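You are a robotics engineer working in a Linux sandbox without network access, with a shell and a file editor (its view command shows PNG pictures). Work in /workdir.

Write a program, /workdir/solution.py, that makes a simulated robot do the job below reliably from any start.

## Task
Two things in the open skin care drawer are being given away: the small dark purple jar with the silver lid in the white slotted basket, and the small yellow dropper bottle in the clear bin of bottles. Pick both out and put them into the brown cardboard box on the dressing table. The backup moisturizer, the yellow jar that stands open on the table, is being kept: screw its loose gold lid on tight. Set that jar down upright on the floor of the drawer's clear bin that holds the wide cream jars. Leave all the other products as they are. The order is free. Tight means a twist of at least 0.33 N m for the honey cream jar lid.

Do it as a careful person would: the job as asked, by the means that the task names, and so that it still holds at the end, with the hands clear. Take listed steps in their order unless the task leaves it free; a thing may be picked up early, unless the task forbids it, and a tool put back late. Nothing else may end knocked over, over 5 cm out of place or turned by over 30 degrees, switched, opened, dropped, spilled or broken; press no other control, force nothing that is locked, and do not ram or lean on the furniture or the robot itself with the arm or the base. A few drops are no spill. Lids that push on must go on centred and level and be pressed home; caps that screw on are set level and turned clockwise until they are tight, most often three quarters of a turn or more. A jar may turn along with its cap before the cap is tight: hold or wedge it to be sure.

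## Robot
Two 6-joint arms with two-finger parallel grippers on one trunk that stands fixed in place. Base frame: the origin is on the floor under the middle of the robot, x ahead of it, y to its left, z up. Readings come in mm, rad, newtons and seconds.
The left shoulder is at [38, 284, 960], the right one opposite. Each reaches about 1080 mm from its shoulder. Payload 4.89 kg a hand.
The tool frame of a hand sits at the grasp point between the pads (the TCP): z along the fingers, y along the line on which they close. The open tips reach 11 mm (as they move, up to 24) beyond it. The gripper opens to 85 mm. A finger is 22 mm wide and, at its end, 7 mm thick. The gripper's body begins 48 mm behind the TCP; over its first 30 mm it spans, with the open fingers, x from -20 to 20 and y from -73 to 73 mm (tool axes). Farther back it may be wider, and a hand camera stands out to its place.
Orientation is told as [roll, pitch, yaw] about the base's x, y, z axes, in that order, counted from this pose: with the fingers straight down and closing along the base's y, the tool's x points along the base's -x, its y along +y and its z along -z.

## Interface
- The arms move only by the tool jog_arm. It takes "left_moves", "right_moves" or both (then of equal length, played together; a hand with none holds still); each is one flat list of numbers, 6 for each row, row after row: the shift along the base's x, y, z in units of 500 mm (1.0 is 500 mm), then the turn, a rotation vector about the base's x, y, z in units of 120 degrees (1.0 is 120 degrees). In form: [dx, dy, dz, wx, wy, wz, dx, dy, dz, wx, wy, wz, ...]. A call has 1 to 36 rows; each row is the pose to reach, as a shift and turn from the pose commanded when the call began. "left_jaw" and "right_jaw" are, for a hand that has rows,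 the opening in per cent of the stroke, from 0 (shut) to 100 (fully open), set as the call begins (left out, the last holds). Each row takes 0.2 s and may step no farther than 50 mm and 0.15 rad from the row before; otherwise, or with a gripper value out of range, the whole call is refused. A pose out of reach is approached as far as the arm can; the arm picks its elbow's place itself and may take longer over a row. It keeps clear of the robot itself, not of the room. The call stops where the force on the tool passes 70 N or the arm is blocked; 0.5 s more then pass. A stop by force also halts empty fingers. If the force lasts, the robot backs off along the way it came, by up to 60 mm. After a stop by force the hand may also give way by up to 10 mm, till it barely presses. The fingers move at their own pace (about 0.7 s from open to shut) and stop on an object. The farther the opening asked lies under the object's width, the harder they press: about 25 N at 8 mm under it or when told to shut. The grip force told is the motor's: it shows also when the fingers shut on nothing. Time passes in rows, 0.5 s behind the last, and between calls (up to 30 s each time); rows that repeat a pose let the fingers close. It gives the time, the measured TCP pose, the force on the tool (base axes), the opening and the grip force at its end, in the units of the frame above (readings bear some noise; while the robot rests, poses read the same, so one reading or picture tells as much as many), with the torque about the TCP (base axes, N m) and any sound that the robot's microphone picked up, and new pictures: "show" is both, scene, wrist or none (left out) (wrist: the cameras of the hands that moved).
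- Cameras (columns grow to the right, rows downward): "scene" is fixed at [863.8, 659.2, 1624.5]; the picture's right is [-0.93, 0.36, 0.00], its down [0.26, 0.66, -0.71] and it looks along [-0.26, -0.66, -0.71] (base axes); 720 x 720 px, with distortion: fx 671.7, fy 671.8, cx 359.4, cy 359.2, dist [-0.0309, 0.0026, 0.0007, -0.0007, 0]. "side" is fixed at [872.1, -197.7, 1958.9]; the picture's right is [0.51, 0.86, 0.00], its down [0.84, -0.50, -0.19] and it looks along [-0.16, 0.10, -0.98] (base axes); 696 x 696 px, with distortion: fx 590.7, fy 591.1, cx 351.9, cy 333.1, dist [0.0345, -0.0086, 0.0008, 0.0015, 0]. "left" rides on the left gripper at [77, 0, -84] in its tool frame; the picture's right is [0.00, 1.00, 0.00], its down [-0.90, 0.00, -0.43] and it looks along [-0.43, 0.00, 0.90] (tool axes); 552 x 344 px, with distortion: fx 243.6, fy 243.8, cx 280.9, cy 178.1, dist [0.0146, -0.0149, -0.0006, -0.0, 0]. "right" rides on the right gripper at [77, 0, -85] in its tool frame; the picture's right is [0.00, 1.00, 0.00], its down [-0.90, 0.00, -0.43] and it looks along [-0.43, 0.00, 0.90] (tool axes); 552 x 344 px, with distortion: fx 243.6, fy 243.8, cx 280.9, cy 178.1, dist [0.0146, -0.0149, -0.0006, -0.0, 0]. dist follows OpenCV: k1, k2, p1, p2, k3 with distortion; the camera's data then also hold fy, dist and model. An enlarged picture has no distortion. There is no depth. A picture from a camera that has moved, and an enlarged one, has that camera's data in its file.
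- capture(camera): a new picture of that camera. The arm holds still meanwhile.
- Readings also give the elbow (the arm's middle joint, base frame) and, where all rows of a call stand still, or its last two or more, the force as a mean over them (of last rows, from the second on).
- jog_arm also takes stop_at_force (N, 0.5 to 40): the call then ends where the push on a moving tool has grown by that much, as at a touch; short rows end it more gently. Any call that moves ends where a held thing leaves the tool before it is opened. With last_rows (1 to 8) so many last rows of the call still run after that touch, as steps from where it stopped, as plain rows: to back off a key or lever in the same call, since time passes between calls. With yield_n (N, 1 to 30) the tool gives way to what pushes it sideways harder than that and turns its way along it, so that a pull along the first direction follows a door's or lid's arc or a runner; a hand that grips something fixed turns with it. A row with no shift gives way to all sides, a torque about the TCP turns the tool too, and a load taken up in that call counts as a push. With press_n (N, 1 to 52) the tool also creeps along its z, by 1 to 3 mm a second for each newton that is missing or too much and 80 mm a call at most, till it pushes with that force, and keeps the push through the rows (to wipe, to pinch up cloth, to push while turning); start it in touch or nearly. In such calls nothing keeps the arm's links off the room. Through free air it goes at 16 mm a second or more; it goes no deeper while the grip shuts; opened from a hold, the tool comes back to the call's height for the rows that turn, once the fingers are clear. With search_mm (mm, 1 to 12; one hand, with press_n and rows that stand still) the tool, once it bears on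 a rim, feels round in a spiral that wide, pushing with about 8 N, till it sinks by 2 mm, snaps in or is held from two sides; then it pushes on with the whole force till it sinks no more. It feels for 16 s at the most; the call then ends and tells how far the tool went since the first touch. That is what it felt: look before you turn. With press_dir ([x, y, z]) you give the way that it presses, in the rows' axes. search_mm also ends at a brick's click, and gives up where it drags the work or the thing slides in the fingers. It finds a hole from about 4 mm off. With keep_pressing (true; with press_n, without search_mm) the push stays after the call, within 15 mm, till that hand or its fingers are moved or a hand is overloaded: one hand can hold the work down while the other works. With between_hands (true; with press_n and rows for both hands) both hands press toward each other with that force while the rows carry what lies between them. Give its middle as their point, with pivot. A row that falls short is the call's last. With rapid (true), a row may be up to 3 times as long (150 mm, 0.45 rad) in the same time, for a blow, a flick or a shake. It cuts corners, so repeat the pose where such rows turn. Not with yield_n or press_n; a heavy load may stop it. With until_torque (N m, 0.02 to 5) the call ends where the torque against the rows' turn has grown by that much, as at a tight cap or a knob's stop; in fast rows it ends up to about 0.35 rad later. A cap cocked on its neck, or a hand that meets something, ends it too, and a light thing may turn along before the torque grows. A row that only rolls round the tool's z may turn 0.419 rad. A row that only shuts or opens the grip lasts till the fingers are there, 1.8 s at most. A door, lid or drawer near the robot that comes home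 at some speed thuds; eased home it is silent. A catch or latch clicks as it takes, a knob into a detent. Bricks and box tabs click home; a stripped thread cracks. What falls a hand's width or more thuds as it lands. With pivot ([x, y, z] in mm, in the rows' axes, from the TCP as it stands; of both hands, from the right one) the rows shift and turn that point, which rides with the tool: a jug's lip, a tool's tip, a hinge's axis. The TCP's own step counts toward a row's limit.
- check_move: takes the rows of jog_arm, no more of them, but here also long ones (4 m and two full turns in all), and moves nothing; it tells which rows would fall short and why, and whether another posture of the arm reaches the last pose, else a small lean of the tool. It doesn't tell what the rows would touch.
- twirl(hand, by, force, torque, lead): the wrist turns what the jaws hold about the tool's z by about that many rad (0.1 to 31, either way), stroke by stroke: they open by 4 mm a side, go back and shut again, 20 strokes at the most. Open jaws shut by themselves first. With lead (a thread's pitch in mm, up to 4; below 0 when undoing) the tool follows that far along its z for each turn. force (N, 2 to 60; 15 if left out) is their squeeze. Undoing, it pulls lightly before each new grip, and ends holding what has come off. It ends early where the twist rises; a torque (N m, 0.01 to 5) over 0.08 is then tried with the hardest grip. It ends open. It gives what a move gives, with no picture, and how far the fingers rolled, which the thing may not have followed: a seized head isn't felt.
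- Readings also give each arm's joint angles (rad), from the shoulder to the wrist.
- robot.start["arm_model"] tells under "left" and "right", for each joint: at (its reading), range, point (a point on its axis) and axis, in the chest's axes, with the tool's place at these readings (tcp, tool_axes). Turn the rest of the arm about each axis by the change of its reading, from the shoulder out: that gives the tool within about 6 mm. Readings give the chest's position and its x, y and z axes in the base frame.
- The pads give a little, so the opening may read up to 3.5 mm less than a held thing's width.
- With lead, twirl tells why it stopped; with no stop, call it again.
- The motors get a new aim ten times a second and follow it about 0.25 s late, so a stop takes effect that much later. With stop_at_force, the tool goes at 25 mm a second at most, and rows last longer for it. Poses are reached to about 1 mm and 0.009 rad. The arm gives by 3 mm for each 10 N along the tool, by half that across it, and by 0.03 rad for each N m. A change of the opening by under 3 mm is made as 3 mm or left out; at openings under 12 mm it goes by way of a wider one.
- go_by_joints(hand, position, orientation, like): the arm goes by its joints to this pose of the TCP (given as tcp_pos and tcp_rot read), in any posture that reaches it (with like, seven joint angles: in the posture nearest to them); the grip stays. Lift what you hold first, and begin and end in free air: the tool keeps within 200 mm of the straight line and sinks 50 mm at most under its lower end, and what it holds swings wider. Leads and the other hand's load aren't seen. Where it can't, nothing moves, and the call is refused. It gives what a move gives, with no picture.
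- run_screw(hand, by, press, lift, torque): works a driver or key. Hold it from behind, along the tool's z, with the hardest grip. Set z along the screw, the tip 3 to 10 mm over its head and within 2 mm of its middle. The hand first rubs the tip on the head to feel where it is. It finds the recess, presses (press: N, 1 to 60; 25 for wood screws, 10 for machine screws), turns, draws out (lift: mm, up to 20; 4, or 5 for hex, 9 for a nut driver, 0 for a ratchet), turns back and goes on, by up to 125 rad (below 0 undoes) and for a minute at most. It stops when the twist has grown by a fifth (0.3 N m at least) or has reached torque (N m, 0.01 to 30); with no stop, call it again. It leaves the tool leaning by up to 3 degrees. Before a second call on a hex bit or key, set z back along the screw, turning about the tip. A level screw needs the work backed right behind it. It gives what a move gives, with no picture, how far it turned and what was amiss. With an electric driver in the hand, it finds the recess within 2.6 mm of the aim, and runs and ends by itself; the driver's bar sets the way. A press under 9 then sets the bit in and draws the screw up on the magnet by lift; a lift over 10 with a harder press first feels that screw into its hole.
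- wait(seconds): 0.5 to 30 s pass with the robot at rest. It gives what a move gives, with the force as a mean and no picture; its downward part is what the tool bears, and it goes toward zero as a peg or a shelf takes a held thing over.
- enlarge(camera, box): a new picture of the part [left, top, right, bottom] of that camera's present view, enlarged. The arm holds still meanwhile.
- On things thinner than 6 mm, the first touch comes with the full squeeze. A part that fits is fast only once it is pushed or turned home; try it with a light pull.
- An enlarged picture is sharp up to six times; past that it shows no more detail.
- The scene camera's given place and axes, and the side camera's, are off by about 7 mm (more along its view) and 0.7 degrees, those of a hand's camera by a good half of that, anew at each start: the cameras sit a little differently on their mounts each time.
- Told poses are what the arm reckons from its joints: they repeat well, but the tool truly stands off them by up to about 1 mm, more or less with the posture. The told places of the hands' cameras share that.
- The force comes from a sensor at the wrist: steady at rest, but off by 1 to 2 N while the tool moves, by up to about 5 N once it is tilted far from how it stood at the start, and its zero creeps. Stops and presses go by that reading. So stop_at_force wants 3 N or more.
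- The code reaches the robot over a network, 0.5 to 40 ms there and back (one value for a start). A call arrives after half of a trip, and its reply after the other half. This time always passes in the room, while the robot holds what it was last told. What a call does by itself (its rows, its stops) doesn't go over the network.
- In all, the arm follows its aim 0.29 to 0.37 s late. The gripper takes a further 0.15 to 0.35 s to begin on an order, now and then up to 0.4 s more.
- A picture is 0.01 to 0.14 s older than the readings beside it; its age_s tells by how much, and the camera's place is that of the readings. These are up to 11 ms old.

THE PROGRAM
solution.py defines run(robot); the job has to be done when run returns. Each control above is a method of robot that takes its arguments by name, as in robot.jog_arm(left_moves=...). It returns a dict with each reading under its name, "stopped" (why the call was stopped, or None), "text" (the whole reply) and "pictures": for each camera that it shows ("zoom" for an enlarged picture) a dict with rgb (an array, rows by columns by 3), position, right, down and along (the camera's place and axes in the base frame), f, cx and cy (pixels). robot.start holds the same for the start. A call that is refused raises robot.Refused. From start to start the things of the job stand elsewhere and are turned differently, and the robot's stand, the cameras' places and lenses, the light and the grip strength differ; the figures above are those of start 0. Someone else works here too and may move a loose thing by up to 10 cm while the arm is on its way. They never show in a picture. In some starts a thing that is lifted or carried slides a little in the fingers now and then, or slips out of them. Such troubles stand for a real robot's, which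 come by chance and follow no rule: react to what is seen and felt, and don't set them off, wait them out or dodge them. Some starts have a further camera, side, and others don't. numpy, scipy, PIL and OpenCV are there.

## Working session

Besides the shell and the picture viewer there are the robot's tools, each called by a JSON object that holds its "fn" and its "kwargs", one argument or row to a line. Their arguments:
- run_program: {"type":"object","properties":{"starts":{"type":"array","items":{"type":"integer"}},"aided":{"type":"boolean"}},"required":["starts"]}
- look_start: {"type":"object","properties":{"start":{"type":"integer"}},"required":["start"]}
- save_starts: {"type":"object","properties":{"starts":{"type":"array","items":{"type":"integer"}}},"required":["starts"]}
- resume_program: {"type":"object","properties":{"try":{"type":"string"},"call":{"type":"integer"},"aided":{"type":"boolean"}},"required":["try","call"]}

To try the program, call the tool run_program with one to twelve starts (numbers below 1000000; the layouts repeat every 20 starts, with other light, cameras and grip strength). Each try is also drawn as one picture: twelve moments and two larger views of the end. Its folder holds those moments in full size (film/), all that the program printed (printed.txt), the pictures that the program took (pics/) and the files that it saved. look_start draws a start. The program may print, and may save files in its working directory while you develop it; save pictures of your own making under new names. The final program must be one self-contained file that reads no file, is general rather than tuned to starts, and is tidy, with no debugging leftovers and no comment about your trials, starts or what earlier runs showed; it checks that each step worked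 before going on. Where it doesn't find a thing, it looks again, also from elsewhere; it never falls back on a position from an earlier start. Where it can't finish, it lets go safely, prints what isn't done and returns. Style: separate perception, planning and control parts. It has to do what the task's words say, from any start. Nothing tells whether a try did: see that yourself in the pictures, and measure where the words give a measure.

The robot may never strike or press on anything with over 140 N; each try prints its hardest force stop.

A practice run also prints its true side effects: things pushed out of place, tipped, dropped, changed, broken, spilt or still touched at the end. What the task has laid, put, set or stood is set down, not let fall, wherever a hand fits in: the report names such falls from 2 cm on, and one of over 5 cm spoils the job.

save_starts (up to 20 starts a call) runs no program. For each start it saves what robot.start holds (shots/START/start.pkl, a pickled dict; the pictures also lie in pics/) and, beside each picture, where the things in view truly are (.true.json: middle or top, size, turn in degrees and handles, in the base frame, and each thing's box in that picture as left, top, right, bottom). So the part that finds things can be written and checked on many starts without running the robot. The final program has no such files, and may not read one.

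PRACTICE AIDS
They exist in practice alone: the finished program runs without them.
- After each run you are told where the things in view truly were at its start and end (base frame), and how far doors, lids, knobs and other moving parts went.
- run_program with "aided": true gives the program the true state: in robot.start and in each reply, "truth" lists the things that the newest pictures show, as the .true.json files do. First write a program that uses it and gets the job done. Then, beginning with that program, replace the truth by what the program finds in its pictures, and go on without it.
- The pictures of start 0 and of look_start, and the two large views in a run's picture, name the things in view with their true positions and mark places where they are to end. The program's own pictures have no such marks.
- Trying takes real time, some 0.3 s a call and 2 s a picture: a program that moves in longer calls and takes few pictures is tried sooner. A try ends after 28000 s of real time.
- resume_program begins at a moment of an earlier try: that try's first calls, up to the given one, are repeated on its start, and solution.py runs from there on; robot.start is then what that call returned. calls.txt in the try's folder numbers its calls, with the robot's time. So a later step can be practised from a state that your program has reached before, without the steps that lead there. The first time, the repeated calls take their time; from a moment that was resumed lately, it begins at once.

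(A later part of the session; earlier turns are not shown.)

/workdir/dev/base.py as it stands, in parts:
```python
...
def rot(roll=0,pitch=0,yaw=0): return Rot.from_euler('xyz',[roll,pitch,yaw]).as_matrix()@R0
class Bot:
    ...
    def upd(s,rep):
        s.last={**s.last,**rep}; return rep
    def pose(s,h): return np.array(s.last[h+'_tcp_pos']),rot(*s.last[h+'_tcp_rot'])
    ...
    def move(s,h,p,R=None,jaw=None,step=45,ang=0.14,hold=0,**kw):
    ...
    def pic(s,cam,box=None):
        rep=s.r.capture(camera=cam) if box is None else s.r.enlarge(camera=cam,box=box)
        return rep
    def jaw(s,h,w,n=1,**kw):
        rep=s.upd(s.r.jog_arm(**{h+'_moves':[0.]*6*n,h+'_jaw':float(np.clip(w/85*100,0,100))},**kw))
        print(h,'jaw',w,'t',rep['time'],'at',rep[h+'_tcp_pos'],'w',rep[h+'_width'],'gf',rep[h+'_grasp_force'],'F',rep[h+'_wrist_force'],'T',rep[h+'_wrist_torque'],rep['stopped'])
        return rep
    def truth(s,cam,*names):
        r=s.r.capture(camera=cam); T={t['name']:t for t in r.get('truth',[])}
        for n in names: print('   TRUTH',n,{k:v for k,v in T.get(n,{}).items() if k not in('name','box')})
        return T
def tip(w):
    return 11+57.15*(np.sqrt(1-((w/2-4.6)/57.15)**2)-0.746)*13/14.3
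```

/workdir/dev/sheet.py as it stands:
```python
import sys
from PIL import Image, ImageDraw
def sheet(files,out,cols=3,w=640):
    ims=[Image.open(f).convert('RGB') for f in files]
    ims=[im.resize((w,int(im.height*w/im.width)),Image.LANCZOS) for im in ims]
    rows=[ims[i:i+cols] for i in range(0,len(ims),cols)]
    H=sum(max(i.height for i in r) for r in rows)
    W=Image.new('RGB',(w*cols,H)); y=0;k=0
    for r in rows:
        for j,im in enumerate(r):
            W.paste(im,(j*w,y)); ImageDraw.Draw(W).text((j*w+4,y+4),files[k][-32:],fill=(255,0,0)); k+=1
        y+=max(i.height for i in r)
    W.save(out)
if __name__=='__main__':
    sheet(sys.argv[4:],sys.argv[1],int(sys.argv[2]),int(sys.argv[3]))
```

```bash
cd /workdir; cat runs/005_start10/printed.txt | cut -c1-420
```

```text
left -> [ 500  350 1100] at [499.7, 349.9, 1099.9] [-0.003, 0.0, 0.0] w 85.1 gf 0.2 F [0.4, -0.1, -0.1] T [0.03, 0.05, 0.0] None
right -> [ 780 -100  950] at [780.2, -99.6, 949.9] [0.0, 0.002, 0.0] w 85.1 gf 0.1 F [0.0, 0.2, 0.9] T [-0.02, -0.02, 0.01] None
   TRUTH honey cream jar {'centre': [739.0, -40.0, 780.0], 'size': [62.0, 61.0, 40.0], 'yaw': 94.0, 'tilt': 0, 'foot_top_z': [760.0, 799.0]}
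   TRUTH honey cream jar lid {'centre': [830.0, -130.0, 766.0], 'size': [62.0, 62.0, 12.0], 'yaw': -90.0, 'tilt': 0, 'foot_top_z': [760.0, 772.0]}
right -> [ 830. -130.  830.] at [829.6, -130.1, 829.8] [0.002, -0.005, 1.501] w 78.4 gf 0.1 F [0.1, 0.9, 0.9] T [-0.12, 0.02, 0.02] None
right -> [ 830.  -130.   779.8] at [830.4, -130.0, 779.8] [-0.002, 0.003, 1.5] w 78.4 gf 0.0 F [0.1, -0.1, 0.6] T [0.03, 0.02, 0.02] None
right jaw 0 t 11.0 at [830.5, -130.0, 779.9] w 61.6 gf 36.4 F [0.5, 0.0, 1.0] T [0.01, 0.08, 0.02] None
right -> [ 830.  -130.   839.8] at [829.8, -130.3, 839.5] [0.003, 0.0, 1.499] w 62.1 gf 36.3 F [-0.3, 0.0, 0.8] T [0.0, -0.04, 0.01] None
right -> [739.  -40.  839.8] at [739.0, -40.5, 840.1] [0.0, 0.002, 2.496] w 61.6 gf 37.1 F [0.3, 0.0, 0.4] T [0.02, 0.03, 0.01] None
right -> [739.  -40.  824.8] at [739.1, -39.4, 824.8] [0.0, 0.0, 2.505] w 61.6 gf 36.2 F [0.4, -0.1, 1.0] T [0.02, 0.05, 0.02] None
   TRUTH honey cream jar {'centre': [739.0, -40.0, 780.0], 'size': [62.0, 61.0, 40.0], 'yaw': 94.0, 'tilt': 0, 'foot_top_z': [760.0, 799.0]}
   TRUTH honey cream jar lid {'centre': [739.0, -39.0, 811.0], 'size': [62.0, 62.0, 12.0], 'yaw': -32.0, 'tilt': 0, 'foot_top_z': [805.0, 817.0]}
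right -> [739.  -40.  799.8] at [738.9, -39.6, 814.0] [-0.002, 0.0, 2.505] w 61.6 gf 36.9 F [0.4, -0.3, 1.2] T [0.06, 0.05, 0.02] stopped in row 9 (right hand): the force on the tool changed by as much as was asked; the commanded pose now lies on the row's line, as far along as the tool got
   TRUTH honey cream jar {'centre': [739.0, -39.0, 780.0], 'size': [62.0, 61.0, 40.0], 'yaw': 94.0, 'tilt': 0, 'foot_top_z': [760.0, 800.0]}
   TRUTH honey cream jar lid {'centre': [739.0, -39.0, 800.0], 'size': [62.0, 62.0, 12.0], 'yaw': -32.0, 'tilt': 0, 'foot_top_z': [794.0, 806.0]}
turn -0.5 t 19.2 [739.1, -39.5, 813.8] [-0.002, 0.002, 1.998] w 61.6 F [-1.6, -0.6, 7.1] T [-0.04, 0.04, 0.06] None ["right joints allow a turn about the tool's z of: [4.712, -1.396]"]
   TRUTH honey cream jar {'centre': [739.0, -39.0, 780.0], 'size': [62.0, 61.0, 40.0], 'yaw': 91.0, 'tilt': 0, 'foot_top_z': [760.0, 799.0]}
   TRUTH honey cream jar lid {'centre': [739.0, -39.0, 800.0], 'size': [62.0, 62.0, 12.0], 'yaw': -61.0, 'tilt': 0, 'foot_top_z': [794.0, 806.0]}
turn -0.5 t 20.5 [739.1, -39.7, 813.6] [-0.004, 0.002, 1.503] w 61.6 F [1.3, 0.9, 6.7] T [-0.08, 0.12, 0.08] None ["right joints allow a turn about the tool's z of: [4.189, -1.745]"]
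   TRUTH honey cream jar {'centre': [739.0, -40.0, 780.0], 'size': [62.0, 61.0, 40.0], 'yaw': 90.0, 'tilt': 0, 'foot_top_z': [760.0, 800.0]}
   TRUTH honey cream jar lid {'centre': [739.0, -40.0, 800.0], 'size': [62.0, 62.0, 12.0], 'yaw': -90.0, 'tilt': 0, 'foot_top_z': [794.0, 806.0]}
turn -0.5 t 21.8 [739.4, -39.5, 813.3] [-0.004, 0.0, 1.003] w 61.6 F [-1.7, -0.7, 8.3] T [-0.05, 0.15, 0.09] None ["right joints allow a turn about the tool's z of: [3.665, -2.269]"]
   TRUTH honey cream jar {'centre': [739.0, -40.0, 780.0], 'size': [62.0, 61.0, 40.0], 'yaw': 90.0, 'tilt': 0, 'foot_top_z': [760.0, 799.0]}
   TRUTH honey cream jar lid {'centre': [739.0, -40.0, 799.0], 'size': [62.0, 62.0, 12.0], 'yaw': -118.0, 'tilt': 0, 'foot_top_z': [793.0, 805.0]}
turn -0.5 t 23.1 [739.5, -39.6, 813.1] [-0.002, 0.0, 0.503] w 61.6 F [-1.5, 0.0, 6.2] T [-0.13, 0.1, 0.08] None ["right joints allow a turn about the tool's z of: [3.142, -2.793]"]
   TRUTH honey cream jar {'centre': [739.0, -40.0, 780.0], 'size': [62.0, 61.0, 40.0], 'yaw': 90.0, 'tilt': 0, 'foot_top_z': [760.0, 799.0]}
   TRUTH honey cream jar lid {'centre': [739.0, -40.0, 799.0], 'size': [62.0, 62.0, 12.0], 'yaw': -147.0, 'tilt': 0, 'foot_top_z': [793.0, 805.0]}
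turn -0.5 t 24.4 [739.5, -39.8, 812.8] [-0.002, -0.002, 0.004] w 61.6 F [-2.5, -0.7, 8.0] T [-0.07, 0.05, 0.06] None ["right joints allow a turn about the tool's z of: [2.618, -3.316]"]
   TRUTH honey cream jar {'centre': [739.0, -40.0, 780.0], 'size': [62.0, 61.0, 40.0], 'yaw': 90.0, 'tilt': 0, 'foot_top_z': [760.0, 799.0]}
   TRUTH honey cream jar lid {'centre': [739.0, -40.0, 799.0], 'size': [62.0, 62.0, 12.0], 'yaw': -176.0, 'tilt': 0, 'foot_top_z': [793.0, 805.0]}
turn -0.5 t 25.7 [739.5, -40.1, 812.4] [-0.002, -0.002, -0.497] w 61.6 F [-1.4, -0.2, 6.9] T [-0.1, 0.12, 0.08] None ["right joints allow a turn about the tool's z of: [2.094, -3.84]"]
   TRUTH honey cream jar {'centre': [739.0, -40.0, 780.0], 'size': [62.0, 61.0, 40.0], 'yaw': 90.0, 'tilt': 0, 'foot_top_z': [760.0, 799.0]}
   TRUTH honey cream jar lid {'centre': [739.0, -40.0, 799.0], 'size': [62.0, 62.0, 12.0], 'yaw': 156.0, 'tilt': 0, 'foot_top_z': [793.0, 805.0]}
turn -0.5 t 27.0 [739.5, -40.1, 812.2] [-0.002, -0.002, -0.998] w 61.6 F [-1.6, -0.9, 6.6] T [0.03, 0.1, 0.09] None ["right joints allow a turn about the tool's z of: [1.571, -4.363]"]
   TRUTH honey cream jar {'centre': [739.0, -40.0, 780.0], 'size': [62.0, 61.0, 40.0], 'yaw': 90.0, 'tilt': 0, 'foot_top_z': [760.0, 799.0]}
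   TRUTH honey cream jar lid {'centre': [739.0, -40.0, 798.0], 'size': [62.0, 62.0, 12.0], 'yaw': 127.0, 'tilt': 0, 'foot_top_z': [792.0, 804.0]}
turn -0.5 t 28.3 [739.5, -40.1, 811.9] [0.0, -0.002, -1.496] w 61.6 F [-1.9, 0.0, 8.7] T [-0.15, 0.15, 0.08] None ["right joints allow a turn about the tool's z of: [1.222, -4.887]"]
   TRUTH honey cream jar {'centre': [739.0, -40.0, 780.0], 'size': [62.0, 61.0, 40.0], 'yaw': 89.0, 'tilt': 0, 'foot_top_z': [760.0, 799.0]}
   TRUTH honey cream jar lid {'centre': [739.0, -40.0, 798.0], 'size': [62.0, 62.0, 12.0], 'yaw': 99.0, 'tilt': 0, 'foot_top_z': [792.0, 804.0]}
turn -0.5 t 29.6 [739.7, -39.9, 811.8] [0.0, -0.002, -1.998] w 61.6 F [-2.0, -0.7, 8.8] T [-0.06, 0.14, 0.07] None ["right joints allow a turn about the tool's z of: [0.698, -5.411]"]
   TRUTH honey cream jar {'centre': [739.0, -39.0, 780.0], 'size': [62.0, 61.0, 40.0], 'yaw': 89.0, 'tilt': 0, 'foot_top_z': [760.0, 799.0]}
   TRUTH honey cream jar lid {'centre': [739.0, -39.0, 798.0], 'size': [62.0, 62.0, 12.0], 'yaw': 70.0, 'tilt': 0, 'foot_top_z': [792.0, 804.0]}
turn -0.5 t 31.1 [739.6, -39.8, 811.6] [-0.002, 0.0, -2.498] w 61.6 F [-1.4, -0.2, 6.6] T [-0.07, 0.1, 0.07] None ["right joints allow a turn about the tool's z of: [0.175, -5.76]"]
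   TRUTH honey cream jar {'centre': [739.0, -39.0, 780.0], 'size': [62.0, 61.0, 40.0], 'yaw': 89.0, 'tilt': 0, 'foot_top_z': [760.0, 799.0]}
   TRUTH honey cream jar lid {'centre': [739.0, -39.0, 798.0], 'size': [62.0, 62.0, 12.0], 'yaw': 41.0, 'tilt': 0, 'foot_top_z': [792.0, 804.0]}
```

```bash
cd /workdir; cat >> dev/base.py <<'E'
J,L='honey cream jar','honey cream jar lid'
def turn(b,h,a,per=0.2,hold=0,**kw):
    n=int(np.ceil(abs(a)/per))
    rows=[x for k in list(range(1,n+1))+[n]*hold for x in (0,0,0,0,0,a*k/n/np.radians(120))]
    rep=b.upd(b.r.jog_arm(**{h+'_moves':rows},**kw))
    print('turn',a,kw,'t',rep['time'],rep[h+'_tcp_pos'],rep[h+'_tcp_rot'],'w',rep[h+'_width'],'F',rep[h+'_wrist_force'],'T',rep[h+'_wrist_torque'],rep['stopped'],[l for l in rep['text'].split('\n') if not l.startswith(('left','right','chest','time'))])
    return rep
def jl(b,cam):
    r=b.r.capture(camera=cam); T={t['name']:t for t in r.get('truth',[])}
    print('     ',[(T[n]['centre'],T[n]['yaw'],T[n]['tilt']) for n in (J,L) if n in T], (T[L]['yaw']-T[J]['yaw'])%360 if J in T and L in T else '')
    return T
E
cat dev/base.py > solution.py; cat >> solution.py <<'E'
def run(robot):
    b=Bot(robot); h='right'
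    b.upd(robot.wait(seconds=0.5))
    b.jaw(h,78)
    p,R=b.pose(h)
    b.move(h,p+[0,0,1],rot(0,0,0)); b.move(h,p+[0,0,1],rot(0,0,2.5))
    b.jaw(h,0)
    for f in (8,8,8,8,8,8,15,25,35,45):
        turn(b,h,-0.5,per=0.1,press_n=f,until_torque=0.6)
        jl(b,h)
    b.jaw(h,80)
    b.move(h,p+[0,0,50],show='both'); jl(b,h)
E
```

```text
(no output)
```

{"fn": "resume_program", "kwargs": {
  "try": "005_start10",
  "call": 32,
  "aided": true
}}

```text
start 10: the program ran to its end; ended at 65 s after 28 calls; force stops 0; side effects: none; picture: runs/006_start10/film.png
truly, at the start (base frame, mm): retinol cream jar middle [707.0, 179.0, 779.0], turned 0.0 degrees; give-away box middle [801.0, -315.0, 805.0], turned -99.0 degrees; glow oil bottle middle [767.0, 338.0, 757.0], turned -90.0 degrees; honey cream jar middle [739.0, -40.0, 780.0], turned 94.0 degrees; cream bin top [568.0, 335.0, 734.0], turned -90.0 degrees; neck cream jar lid middle [527.0, 260.0, 790.0], turned -90.0 degrees; rose lotion bottle cap middle [619.0, 246.0, 807.0], turned -90.0 degrees; vitamin serum bottle cap middle [671.0, 283.0, 802.0], turned -90.0 degrees; renewing serum bottle dropper middle [672.0, 248.0, 786.0], turned -90.0 degrees; neck cream jar middle [527.0, 260.0, 764.0], turned -90.0 degrees; cream spatula middle [600.0, 356.0, 780.0], turned -62.0 degrees; plumping cream jar lid middle [600.0, 356.0, 771.0], turned -90.0 degrees; essence bottle cap middle [715.0, 251.0, 809.0], turned -90.0 degrees; rose lotion bottle middle [619.0, 246.0, 768.0], turned -90.0 degrees; lip scrub jar lid middle [642.0, 197.0, 775.0], turned 111.0 degrees; lip shine stick middle [546.0, 207.0, 750.0], turned 92.0 degrees
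truly, at the end (base frame, mm): retinol cream jar middle [707.0, 179.0, 779.0], turned 0.0 degrees; give-away box middle [801.0, -315.0, 805.0], turned -99.0 degrees; glow oil bottle middle [767.0, 338.0, 757.0], turned -90.0 degrees; honey cream jar middle [744.0, -38.0, 780.0], turned -131.0 degrees; cream bin top [568.0, 335.0, 734.0], turned -90.0 degrees; honey cream jar lid middle [744.0, -38.0, 797.0], turned 118.0 degrees; retinol cream jar lid middle [707.0, 179.0, 794.0], turned 0.0 degrees; eye cream jar lid middle [799.0, 171.0, 756.0], turned -90.0 degrees; lip mask jar lid middle [762.0, 189.0, 764.0], turned -90.0 degrees; eye balm jar lid middle [708.0, 191.0, 753.0], turned -90.0 degrees; lip balm tin lid middle [664.0, 181.0, 746.0], turned -90.0 degrees; eye balm jar middle [708.0, 191.0, 744.0], turned -90.0 degrees; lip balm tin middle [664.0, 181.0, 740.0], turned -90.0 degrees; long lip serum pen cap middle [605.0, 164.0, 753.0], turned -93.0 degrees; day cream jar lid middle [985.0, 25.0, 798.0], turned -40.0 degrees; lip scrub jar middle [646.0, 195.0, 763.0], turned 111.0 degrees
0), ([740.0, -39.0, 797.0], 12.0, 0)] 284.0
turn -0.5 {'press_n': 8, 'until_torque': 0.6} t 47.6 [740.3, -39.9, 812.6] [0.002, -0.003, 1.503] w 61.6 F [0.1, -0.1, 8.1] T [-0.1, 0.25, 0.13] None []
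      [([740.0, -39.0, 780.0], 86.0, 0), ([740.0, -39.0, 797.0], -16.0, 0)] 258.0
turn -0.5 {'press_n': 8, 'until_torque': 0.6} t 49.3 [740.2, -38.9, 812.1] [0.0, -0.003, 1.002] w 61.6 F [-1.5, 0.4, 6.6] T [0.1, -0.16, 0.08] None []
      [([740.0, -38.0, 780.0], 61.0, 0), ([740.0, -38.0, 797.0], -44.0, 0)] 255.0
turn -0.5 {'press_n': 8, 'until_torque': 0.6} t 51.2 [740.3, -39.4, 812.3] [-0.004, -0.002, 0.503] w 61.6 F [1.6, 0.7, 7.8] T [-0.02, 0.15, 0.1] None []
      [([740.0, -39.0, 780.0], 34.0, 0), ([740.0, -39.0, 797.0], -73.0, 0)] 253.0
turn -0.5 {'press_n': 8, 'until_torque': 0.6} t 52.9 [740.6, -39.8, 812.1] [-0.002, -0.005, 0.0] w 61.6 F [2.5, -0.6, 8.5] T [-0.09, 0.16, 0.1] None []
      [([741.0, -40.0, 780.0], 6.0, 0), ([741.0, -40.0, 797.0], -101.0, 0)] 253.0
turn -0.5 {'press_n': 8, 'until_torque': 0.6} t 54.6 [740.8, -39.8, 811.9] [0.001, -0.007, -0.494] w 61.6 F [3.2, -0.2, 7.3] T [-0.22, 0.06, 0.11] None []
      [([741.0, -40.0, 780.0], -22.0, 0), ([741.0, -40.0, 797.0], -130.0, 0)] 252.0
turn -0.5 {'press_n': 15, 'until_torque': 0.6} t 56.3 [740.6, -39.6, 811.0] [0.004, -0.004, -0.993] w 61.6 F [-1.7, 0.5, 14.9] T [0.01, -0.14, 0.21] None []
      [([741.0, -39.0, 780.0], -47.0, 0), ([741.0, -39.0, 797.0], -157.0, 0)] 250.0
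turn -0.5 {'press_n': 25, 'until_torque': 0.6} t 58.1 [741.3, -39.3, 809.0] [0.004, -0.002, -1.49] w 61.2 F [-2.0, -3.4, 25.1] T [0.07, 0.13, 0.34] None []
      [([741.0, -39.0, 780.0], -74.0, 0), ([741.0, -39.0, 797.0], 175.0, 0)] 249.0
turn -0.5 {'press_n': 35, 'until_torque': 0.6} t 59.8 [742.3, -39.2, 808.9] [0.005, 0.003, -1.986] w 61.2 F [0.8, -1.8, 33.2] T [-0.01, 0.28, 0.43] None []
      [([742.0, -39.0, 780.0], -103.0, 0), ([742.0, -39.0, 797.0], 147.0, 0)] 250.0
turn -0.5 {'press_n': 45, 'until_torque': 0.6} t 61.5 [743.6, -38.2, 808.8] [0.005, 0.015, -2.48] w 61.2 F [0.3, -0.6, 43.7] T [0.08, 0.16, 0.53] None []
      [([743.0, -38.0, 780.0], -131.0, 0), ([743.0, -38.0, 797.0], 119.0, 0)] 250.0
right jaw 80 t 63.7 at [744.2, -38.0, 809.0] w 80.5 gf 0.1 F [0.7, 0.4, 1.1] T [-0.04, 0.11, 0.0] None
right -> [739.5 -39.9 861.6] at [735.0, -41.8, 837.2] [0.0, -0.002, -2.499] w 80.5 gf 0.1 F [-0.3, 0.1, -0.2] T [0.0, -0.04, 0.0] None
      [([744.0, -38.0, 780.0], -131.0, 0), ([744.0, -38.0, 797.0], 118.0, 0)] 249.0
```

```bash
cd /workdir; cat runs/006*/printed.txt | cut -c1-420
```

```text
right jaw 78 t 33.8 at [739.5, -39.9, 811.6] w 78.9 gf 0.1 F [0.1, 0.4, 1.1] T [-0.04, 0.01, 0.01] None
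right -> [739.5 -39.9 812.6] at [738.8, -40.1, 809.0] [0.0, -0.002, 0.002] w 78.9 gf 0.1 F [-0.1, 0.4, 0.0] T [-0.06, -0.01, 0.01] None
right -> [739.5 -39.9 812.6] at [740.0, -39.8, 812.8] [0.0, -0.004, 2.503] w 78.9 gf 0.0 F [0.1, 0.4, 0.6] T [-0.04, 0.02, 0.0] None
right jaw 0 t 44.2 at [740.1, -39.8, 813.1] w 61.6 gf 36.4 F [0.4, 0.0, 0.6] T [0.01, 0.07, 0.02] None
turn -0.5 {'press_n': 8, 'until_torque': 0.6} t 45.9 [740.1, -39.9, 812.8] [0.002, -0.002, 2.0] w 61.6 F [-1.9, -1.8, 8.0] T [0.08, 0.13, 0.06] None []
      [([740.0, -39.0, 780.0], 88.0, 0), ([740.0, -39.0, 797.0], 12.0, 0)] 284.0
turn -0.5 {'press_n': 8, 'until_torque': 0.6} t 47.6 [740.3, -39.9, 812.6] [0.002, -0.003, 1.503] w 61.6 F [0.1, -0.1, 8.1] T [-0.1, 0.25, 0.13] None []
      [([740.0, -39.0, 780.0], 86.0, 0), ([740.0, -39.0, 797.0], -16.0, 0)] 258.0
turn -0.5 {'press_n': 8, 'until_torque': 0.6} t 49.3 [740.2, -38.9, 812.1] [0.0, -0.003, 1.002] w 61.6 F [-1.5, 0.4, 6.6] T [0.1, -0.16, 0.08] None []
      [([740.0, -38.0, 780.0], 61.0, 0), ([740.0, -38.0, 797.0], -44.0, 0)] 255.0
turn -0.5 {'press_n': 8, 'until_torque': 0.6} t 51.2 [740.3, -39.4, 812.3] [-0.004, -0.002, 0.503] w 61.6 F [1.6, 0.7, 7.8] T [-0.02, 0.15, 0.1] None []
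      [([740.0, -39.0, 780.0], 34.0, 0), ([740.0, -39.0, 797.0], -73.0, 0)] 253.0
turn -0.5 {'press_n': 8, 'until_torque': 0.6} t 52.9 [740.6, -39.8, 812.1] [-0.002, -0.005, 0.0] w 61.6 F [2.5, -0.6, 8.5] T [-0.09, 0.16, 0.1] None []
      [([741.0, -40.0, 780.0], 6.0, 0), ([741.0, -40.0, 797.0], -101.0, 0)] 253.0
turn -0.5 {'press_n': 8, 'until_torque': 0.6} t 54.6 [740.8, -39.8, 811.9] [0.001, -0.007, -0.494] w 61.6 F [3.2, -0.2, 7.3] T [-0.22, 0.06, 0.11] None []
      [([741.0, -40.0, 780.0], -22.0, 0), ([741.0, -40.0, 797.0], -130.0, 0)] 252.0
turn -0.5 {'press_n': 15, 'until_torque': 0.6} t 56.3 [740.6, -39.6, 811.0] [0.004, -0.004, -0.993] w 61.6 F [-1.7, 0.5, 14.9] T [0.01, -0.14, 0.21] None []
      [([741.0, -39.0, 780.0], -47.0, 0), ([741.0, -39.0, 797.0], -157.0, 0)] 250.0
turn -0.5 {'press_n': 25, 'until_torque': 0.6} t 58.1 [741.3, -39.3, 809.0] [0.004, -0.002, -1.49] w 61.2 F [-2.0, -3.4, 25.1] T [0.07, 0.13, 0.34] None []
      [([741.0, -39.0, 780.0], -74.0, 0), ([741.0, -39.0, 797.0], 175.0, 0)] 249.0
turn -0.5 {'press_n': 35, 'until_torque': 0.6} t 59.8 [742.3, -39.2, 808.9] [0.005, 0.003, -1.986] w 61.2 F [0.8, -1.8, 33.2] T [-0.01, 0.28, 0.43] None []
      [([742.0, -39.0, 780.0], -103.0, 0), ([742.0, -39.0, 797.0], 147.0, 0)] 250.0
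turn -0.5 {'press_n': 45, 'until_torque': 0.6} t 61.5 [743.6, -38.2, 808.8] [0.005, 0.015, -2.48] w 61.2 F [0.3, -0.6, 43.7] T [0.08, 0.16, 0.53] None []
      [([743.0, -38.0, 780.0], -131.0, 0), ([743.0, -38.0, 797.0], 119.0, 0)] 250.0
right jaw 80 t 63.7 at [744.2, -38.0, 809.0] w 80.5 gf 0.1 F [0.7, 0.4, 1.1] T [-0.04, 0.11, 0.0] None
right -> [739.5 -39.9 861.6] at [735.0, -41.8, 837.2] [0.0, -0.002, -2.499] w 80.5 gf 0.1 F [-0.3, 0.1, -0.2] T [0.0, -0.04, 0.0] None
      [([744.0, -38.0, 780.0], -131.0, 0), ([744.0, -38.0, 797.0], 118.0, 0)] 249.0
```

```bash
cd /workdir; cat dev/base.py > solution.py; cat >> solution.py <<'E'
def run(robot):
    b=Bot(robot); h='right'
    T={t['name']:t for t in robot.start['truth']}
    o=np.array(T['cream bin']['top']);o[2]=0
    W=o+[102+55,-330,0]
    b.move('left',[500,350,1100],rot(0,0,0))
    b.move(h,[780,-100,950],rot(0,0,0))
    T=b.truth(h,J,L); j=np.array(T[J]['centre']); l=np.array(T[L]['centre'])
    z=768+tip(62)
    b.move(h,[j[0],j[1],840],rot(0,0,0))
    b.move(h,[j[0],j[1],z],rot(0,0,0)); b.jaw(h,0)
    b.move(h,[j[0],j[1],z+22],rot(0,0,0))
    b.move(h,[W[0],W[1],z+22],rot(0,0,0))
    b.move(h,[W[0],W[1],z-5],rot(0,0,0),stop_at_force=4); b.jaw(h,85)
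    b.move(h,[W[0],W[1],850],rot(0,0,0))
    z=762+tip(62)
    b.move(h,[l[0],l[1],830],rot(0,0,1.5),jaw=92)
    b.move(h,[l[0],l[1],z],rot(0,0,1.5))
    b.jaw(h,0)
    b.move(h,[l[0],l[1],z+55],rot(0,0,1.5),step=20)
    T=jl(b,h); j=W
    b.move(h,[j[0],j[1],z+55],rot(0,0,2.5),step=20)
    b.move(h,[j[0],j[1],z+45],rot(0,0,2.5),step=20)
    b.move(h,[j[0],j[1],z+20],rot(0,0,2.5),step=2,stop_at_force=5)
    jl(b,h)
    turn(b,h,-5,per=0.25,press_n=7,until_torque=0.3)
    jl(b,h)
    b.upd(robot.wait(seconds=1)); print(b.last['right_tcp_pos'],b.last['right_wrist_force'])
    b.jaw(h,80)
    b.move(h,b.pose(h)[0]+[0,0,50])
    b.move(h,[W[0]-60,W[1]-20,950],rot(0,0,0),jaw=100)
    al,be=np.radians(15),np.radians(15)
    R=rot(0,-(np.pi/2-al),be); u=np.array([np.cos(be),np.sin(be),0])
    G=W-u*9; G[2]=778
    b.move(h,G-u*90+[0,0,110],R,show='both')
    b.move(h,G-u*90,R,show='both'); print(b.last['text'])
    b.move(h,G,R,stop_at_force=5,show='both')
    b.move('left',[W[0],W[1],900],rot(0,0,be+0.0),show='both')
    b.jaw(h,0,show='both')
    jl(b,'left')
    b.pic('scene',[420,300,620,500])
E
```

```text
(no output)
```

{"fn": "run_program", "kwargs": {
  "starts": [10],
  "aided": true
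}}

```text
start 10: the program ran to its end; ended at 54 s after 33 calls; force stops 0; side effects: spare is still touched; picture: runs/007_start10/film.png
truly, at the start (base frame, mm): retinol cream jar middle [707.0, 179.0, 779.0], turned 0.0 degrees; give-away box middle [801.0, -315.0, 805.0], turned -99.0 degrees; glow oil bottle middle [767.0, 338.0, 757.0], turned -90.0 degrees; honey cream jar middle [739.0, -40.0, 780.0], turned 94.0 degrees; cream bin top [568.0, 335.0, 734.0], turned -90.0 degrees; neck cream jar lid middle [527.0, 260.0, 790.0], turned -90.0 degrees; rose lotion bottle cap middle [619.0, 246.0, 807.0], turned -90.0 degrees; vitamin serum bottle cap middle [671.0, 283.0, 802.0], turned -90.0 degrees; renewing serum bottle dropper middle [672.0, 248.0, 786.0], turned -90.0 degrees; neck cream jar middle [527.0, 260.0, 764.0], turned -90.0 degrees; cream spatula middle [600.0, 356.0, 780.0], turned -62.0 degrees; plumping cream jar lid middle [600.0, 356.0, 771.0], turned -90.0 degrees; essence bottle cap middle [715.0, 251.0, 809.0], turned -90.0 degrees; rose lotion bottle middle [619.0, 246.0, 768.0], turned -90.0 degrees; lip scrub jar lid middle [642.0, 197.0, 775.0], turned 111.0 degrees; lip shine stick middle [546.0, 207.0, 750.0], turned 92.0 degrees
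truly, at the end (base frame, mm): retinol cream jar middle [707.0, 179.0, 779.0], turned 0.0 degrees; give-away box middle [801.0, -315.0, 805.0], turned -99.0 degrees; glow oil bottle middle [767.0, 338.0, 757.0], turned -90.0 degrees; honey cream jar middle [725.0, 6.0, 780.0], turned 90.0 degrees; cream bin top [568.0, 335.0, 734.0], turned -90.0 degrees; honey cream jar lid middle [725.0, 6.0, 798.0], turned 44.0 degrees; retinol cream jar lid middle [707.0, 179.0, 794.0], turned 0.0 degrees; lip balm tin lid middle [664.0, 181.0, 746.0], turned -90.0 degrees; eye cream jar lid middle [799.0, 171.0, 756.0], turned -90.0 degrees; eye balm jar lid middle [708.0, 191.0, 753.0], turned -90.0 degrees; lip balm tin middle [664.0, 181.0, 740.0], turned -90.0 degrees; lip mask jar lid middle [762.0, 189.0, 764.0], turned -90.0 degrees; long lip serum pen cap middle [605.0, 164.0, 753.0], turned -93.0 degrees; lip scrub jar middle [646.0, 195.0, 763.0], turned 111.0 degrees; lip scrub jar lid middle [642.0, 197.0, 775.0], turned 111.0 degrees; slotted basket middle [615.0, 186.0, 755.0], turned -90.0 degrees
9, 0.5, 0.7] T [-0.06, -0.12, 0.01] None
right -> [725.    5.  800.3] at [725.1, 4.9, 815.6] [0.0, 0.004, 2.501] w 61.2 gf 35.8 F [0.4, 0.9, 2.3] T [-0.12, 0.09, 0.01] stopped in row 8 (right hand): the force on the tool changed by as much as was asked; the commanded pose now lies on the row's line, as far along as the tool got
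      [([725.0, 5.0, 780.0], 99.0, 0), ([725.0, 5.0, 800.0], -29.0, 0)] 232.0
turn -5 {'press_n': 7, 'until_torque': 0.3} t 31.5 [725.6, 5.0, 813.3] [0.0, 0.005, -2.501] w 61.2 F [2.3, 0.3, 6.2] T [-0.01, 0.18, 0.08] None []
      [([725.0, 5.0, 780.0], 90.0, 0), ([725.0, 5.0, 798.0], 44.0, 0)] 314.0
[725.5, 5.0, 813.3] [2.1, 0.2, 6.1]
right jaw 80 t 34.8 at [725.5, 5.0, 813.3] w 80.5 gf 0.1 F [0.6, -0.2, 0.5] T [0.04, 0.09, 0.02] None
right -> [725.5   5.  863.3] at [725.1, 4.9, 860.6] [0.0, 0.005, -2.501] w 80.5 gf 0.1 F [0.0, 0.6, 0.4] T [-0.07, 0.01, 0.0] None
right -> [665. -15. 950.] at [664.5, -15.0, 949.6] [0.002, 0.0, 0.002] w 85.1 gf 0.0 F [0.0, 0.0, 0.0] T [0.0, 0.02, 0.0] None
right -> [629.4 -20.6 888. ] at [629.0, -19.9, 888.5] [0.005, -1.307, 0.251] w 85.1 gf 0.1 F [3.2, -1.9, -0.6] T [0.28, 0.05, 0.36] None
right -> [629.4 -20.6 778. ] at [629.8, -21.4, 777.7] [0.006, -1.31, 0.262] w 85.1 gf 0.0 F [2.3, -1.9, -0.3] T [0.26, 0.04, 0.33] None
time: 44.1
left_tcp_pos: [500.1, 349.5, 1099.6]
left_tcp_rot: [0.0, 0.0, 0.0]
left_wrist_force: [-0.2, 0.0, 0.0]
left_wrist_torque: [-0.01, -0.05, -0.01]
left_width: 85.1
left_grasp_force: 0.0
left_joint angles: [-0.147, -0.154, 0.0, 1.824, 1.67, 1.571, -0.147]
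left_elbow: [-4.1, 403.9, 1380.1]
right_tcp_pos: [629.8, -21.4, 777.7]
right_tcp_rot: [0.006, -1.31, 0.262]
right_wrist_force: [2.3, -1.9, -0.3]
right_wrist_torque: [0.26, 0.04, 0.33]
right_width: 85.1
right_grasp_force: 0.0
right_joint angles: [0.494, 1.152, 0.0, 1.866, 4.321, 1.791, 0.061]
right_elbow: [399.1, -230.1, 1132.9]
right joints allow a turn about the tool's z of: [2.967, -2.967]
chest position: [-0.0, 0.0, 960.0]
chest axes: [[1.0, 0.0, 0.0], [0.0, 1.0, 0.0], [0.0, 0.0, 1.0]]
right -> [716.3   2.7 778. ] at [716.4, 2.7, 777.8] [0.004, -1.307, 0.262] w 85.1 gf 0.1 F [2.2, -2.2, -1.0] T [0.28, -0.05, 0.36] None
left -> [725.   5. 900.] at [725.4, 6.1, 899.9] [-0.004, -0.003, 0.26] w 85.1 gf 0.2 F [0.2, 0.0, -0.3] T [0.0, 0.01, 0.0] None
right jaw 0 t 54.2 at [716.1, 2.8, 778.2] w 61.6 gf 36.1 F [2.0, -1.3, 0.2] T [0.34, 0.04, 0.29] None
      [([725.0, 6.0, 780.0], 90.0, 0), ([725.0, 6.0, 798.0], 44.0, 0)] 314.0
```

```bash
cd /workdir; cat runs/007*/printed.txt | cut -c1-260; P=runs/007_start10/pics; python3 dev/sheet.py dev/a.png 3 620 $(ls $P/*.png | grep -v /000_ | tail -12)
```

```text
left -> [ 500  350 1100] at [499.9, 349.9, 1099.4] [-0.003, 0.002, 0.0] w 85.1 gf 0.2 F [0.7, -0.3, 0.0] T [0.05, 0.11, 0.01] None
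right -> [ 780 -100  950] at [780.6, -99.5, 949.9] [-0.002, 0.002, 0.0] w 85.1 gf 0.1 F [0.2, 0.6, 0.8] T [-0.07, 0.01, 0.0] None
   TRUTH honey cream jar {'centre': [739.0, -40.0, 780.0], 'size': [62.0, 61.0, 40.0], 'yaw': 94.0, 'tilt': 0, 'foot_top_z': [760.0, 799.0]}
   TRUTH honey cream jar lid {'centre': [830.0, -130.0, 766.0], 'size': [62.0, 62.0, 12.0], 'yaw': -90.0, 'tilt': 0, 'foot_top_z': [760.0, 772.0]}
right -> [739. -40. 840.] at [738.7, -40.6, 839.9] [-0.002, 0.0, 0.0] w 85.1 gf 0.1 F [0.4, 0.5, 0.5] T [-0.05, 0.06, 0.0] None
right -> [739.  -40.  786.3] at [738.5, -39.8, 786.5] [0.002, -0.002, 0.0] w 85.1 gf 0.1 F [0.0, 0.9, 0.7] T [-0.12, 0.0, 0.0] None
right jaw 0 t 8.0 at [738.8, -39.9, 786.6] w 61.6 gf 36.2 F [-0.6, 0.1, 1.3] T [-0.05, 0.02, 0.0] None
right -> [739.  -40.  808.3] at [738.8, -39.9, 807.8] [0.0, 0.004, 0.0] w 61.6 gf 36.2 F [0.6, 0.1, -1.7] T [0.0, 0.09, 0.0] None
right -> [725.    5.  808.3] at [725.4, 5.2, 808.3] [0.0, -0.003, 0.0] w 61.6 gf 36.1 F [0.2, 0.7, -1.3] T [-0.08, 0.03, 0.0] None
right -> [725.    5.  781.3] at [725.3, 5.0, 787.1] [0.002, -0.003, -0.002] w 61.2 gf 35.0 F [0.9, -0.1, 0.6] T [0.08, 0.07, 0.01] stopped in row 1 (right hand): the force on the tool changed by as much as was asked; the commanded pose now lies on the row's li
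right jaw 85 t 13.1 at [725.3, 5.0, 787.1] w 85.1 gf 0.1 F [-0.2, 0.0, 1.0] T [0.01, -0.03, 0.02] None
right -> [725.   5. 850.] at [724.4, 5.1, 850.0] [0.002, -0.003, -0.002] w 85.1 gf 0.1 F [-0.2, -0.2, 0.4] T [0.04, -0.02, 0.0] None
right -> [ 830. -130.  830.] at [830.5, -130.1, 830.0] [0.005, 0.002, 1.503] w 78.4 gf 0.0 F [0.4, 0.3, 0.4] T [-0.04, 0.07, 0.01] None
right -> [ 830.  -130.   780.3] at [829.9, -130.1, 780.3] [-0.002, -0.004, 1.502] w 78.4 gf 0.1 F [0.0, 0.5, 1.1] T [-0.05, 0.0, 0.02] None
right jaw 0 t 20.0 at [829.9, -130.1, 780.3] w 61.6 gf 36.0 F [0.1, 0.4, 1.3] T [-0.03, 0.02, 0.02] None
right -> [ 830.  -130.   835.3] at [829.8, -130.3, 835.4] [0.002, 0.002, 1.503] w 61.2 gf 35.9 F [-0.1, -0.1, 0.2] T [0.02, -0.01, 0.0] None
      [([725.0, 5.0, 780.0], 99.0, 0), ([830.0, -130.0, 820.0], -86.0, 0)] 175.0
right -> [725.    5.  835.3] at [724.8, 4.8, 835.2] [-0.004, -0.004, 2.494] w 61.2 gf 35.7 F [0.4, 0.6, 0.6] T [-0.06, 0.05, 0.01] None
right -> [725.    5.  825.3] at [725.7, 5.2, 825.1] [0.0, 0.004, 2.503] w 61.2 gf 36.0 F [-0.9, 0.5, 0.7] T [-0.06, -0.12, 0.01] None
right -> [725.    5.  800.3] at [725.1, 4.9, 815.6] [0.0, 0.004, 2.501] w 61.2 gf 35.8 F [0.4, 0.9, 2.3] T [-0.12, 0.09, 0.01] stopped in row 8 (right hand): the force on the tool changed by as much as was asked; the commanded pose now lies on the row's line, 
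      [([725.0, 5.0, 780.0], 99.0, 0), ([725.0, 5.0, 800.0], -29.0, 0)] 232.0
turn -5 {'press_n': 7, 'until_torque': 0.3} t 31.5 [725.6, 5.0, 813.3] [0.0, 0.005, -2.501] w 61.2 F [2.3, 0.3, 6.2] T [-0.01, 0.18, 0.08] None []
      [([725.0, 5.0, 780.0], 90.0, 0), ([725.0, 5.0, 798.0], 44.0, 0)] 314.0
[725.5, 5.0, 813.3] [2.1, 0.2, 6.1]
right jaw 80 t 34.8 at [725.5, 5.0, 813.3] w 80.5 gf 0.1 F [0.6, -0.2, 0.5] T [0.04, 0.09, 0.02] None
right -> [725.5   5.  863.3] at [725.1, 4.9, 860.6] [0.0, 0.005, -2.501] w 80.5 gf 0.1 F [0.0, 0.6, 0.4] T [-0.07, 0.01, 0.0] None
right -> [665. -15. 950.] at [664.5, -15.0, 949.6] [0.002, 0.0, 0.002] w 85.1 gf 0.0 F [0.0, 0.0, 0.0] T [0.0, 0.02, 0.0] None
right -> [629.4 -20.6 888. ] at [629.0, -19.9, 888.5] [0.005, -1.307, 0.251] w 85.1 gf 0.1 F [3.2, -1.9, -0.6] T [0.28, 0.05, 0.36] None
right -> [629.4 -20.6 778. ] at [629.8, -21.4, 777.7] [0.006, -1.31, 0.262] w 85.1 gf 0.0 F [2.3, -1.9, -0.3] T [0.26, 0.04, 0.33] None
time: 44.1
left_tcp_pos: [500.1, 349.5, 1099.6]
left_tcp_rot: [0.0, 0.0, 0.0]
left_wrist_force: [-0.2, 0.0, 0.0]
left_wrist_torque: [-0.01, -0.05, -0.01]
left_width: 85.1
left_grasp_force: 0.0
left_joint angles: [-0.147, -0.154, 0.0, 1.824, 1.67, 1.571, -0.147]
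left_elbow: [-4.1, 403.9, 1380.1]
right_tcp_pos: [629.8, -21.4, 777.7]
right_tcp_rot: [0.006, -1.31, 0.262]
right_wrist_force: [2.3, -1.9, -0.3]
right_wrist_torque: [0.26, 0.04, 0.33]
right_width: 85.1
right_grasp_force: 0.0
right_joint angles: [0.494, 1.152, 0.0, 1.866, 4.321, 1.791, 0.061]
right_elbow: [399.1, -230.1, 1132.9]
right joints allow a turn about the tool's z of: [2.967, -2.967]
chest position: [-0.0, 0.0, 960.0]
chest axes: [[1.0, 0.0, 0.0], [0.0, 1.0, 0.0], [0.0, 0.0, 1.0]]
right -> [716.3   2.7 778. ] at [716.4, 2.7, 777.8] [0.004, -1.307, 0.262] w 85.1 gf 0.1 F [2.2, -2.2, -1.0] T [0.28, -0.05, 0.36] None
left -> [725.   5. 900.] at [725.4, 6.1, 899.9] [-0.004, -0.003, 0.26] w 85.1 gf 0.2 F [0.2, 0.0, -0.3] T [0.0, 0.01, 0.0] None
right jaw 0 t 54.2 at [716.1, 2.8, 778.2] w 61.6 gf 36.1 F [2.0, -1.3, 0.2] T [0.34, 0.04, 0.29] None
      [([725.0, 6.0, 780.0], 90.0, 0), ([725.0, 6.0, 798.0], 44.0, 0)] 314.0
```

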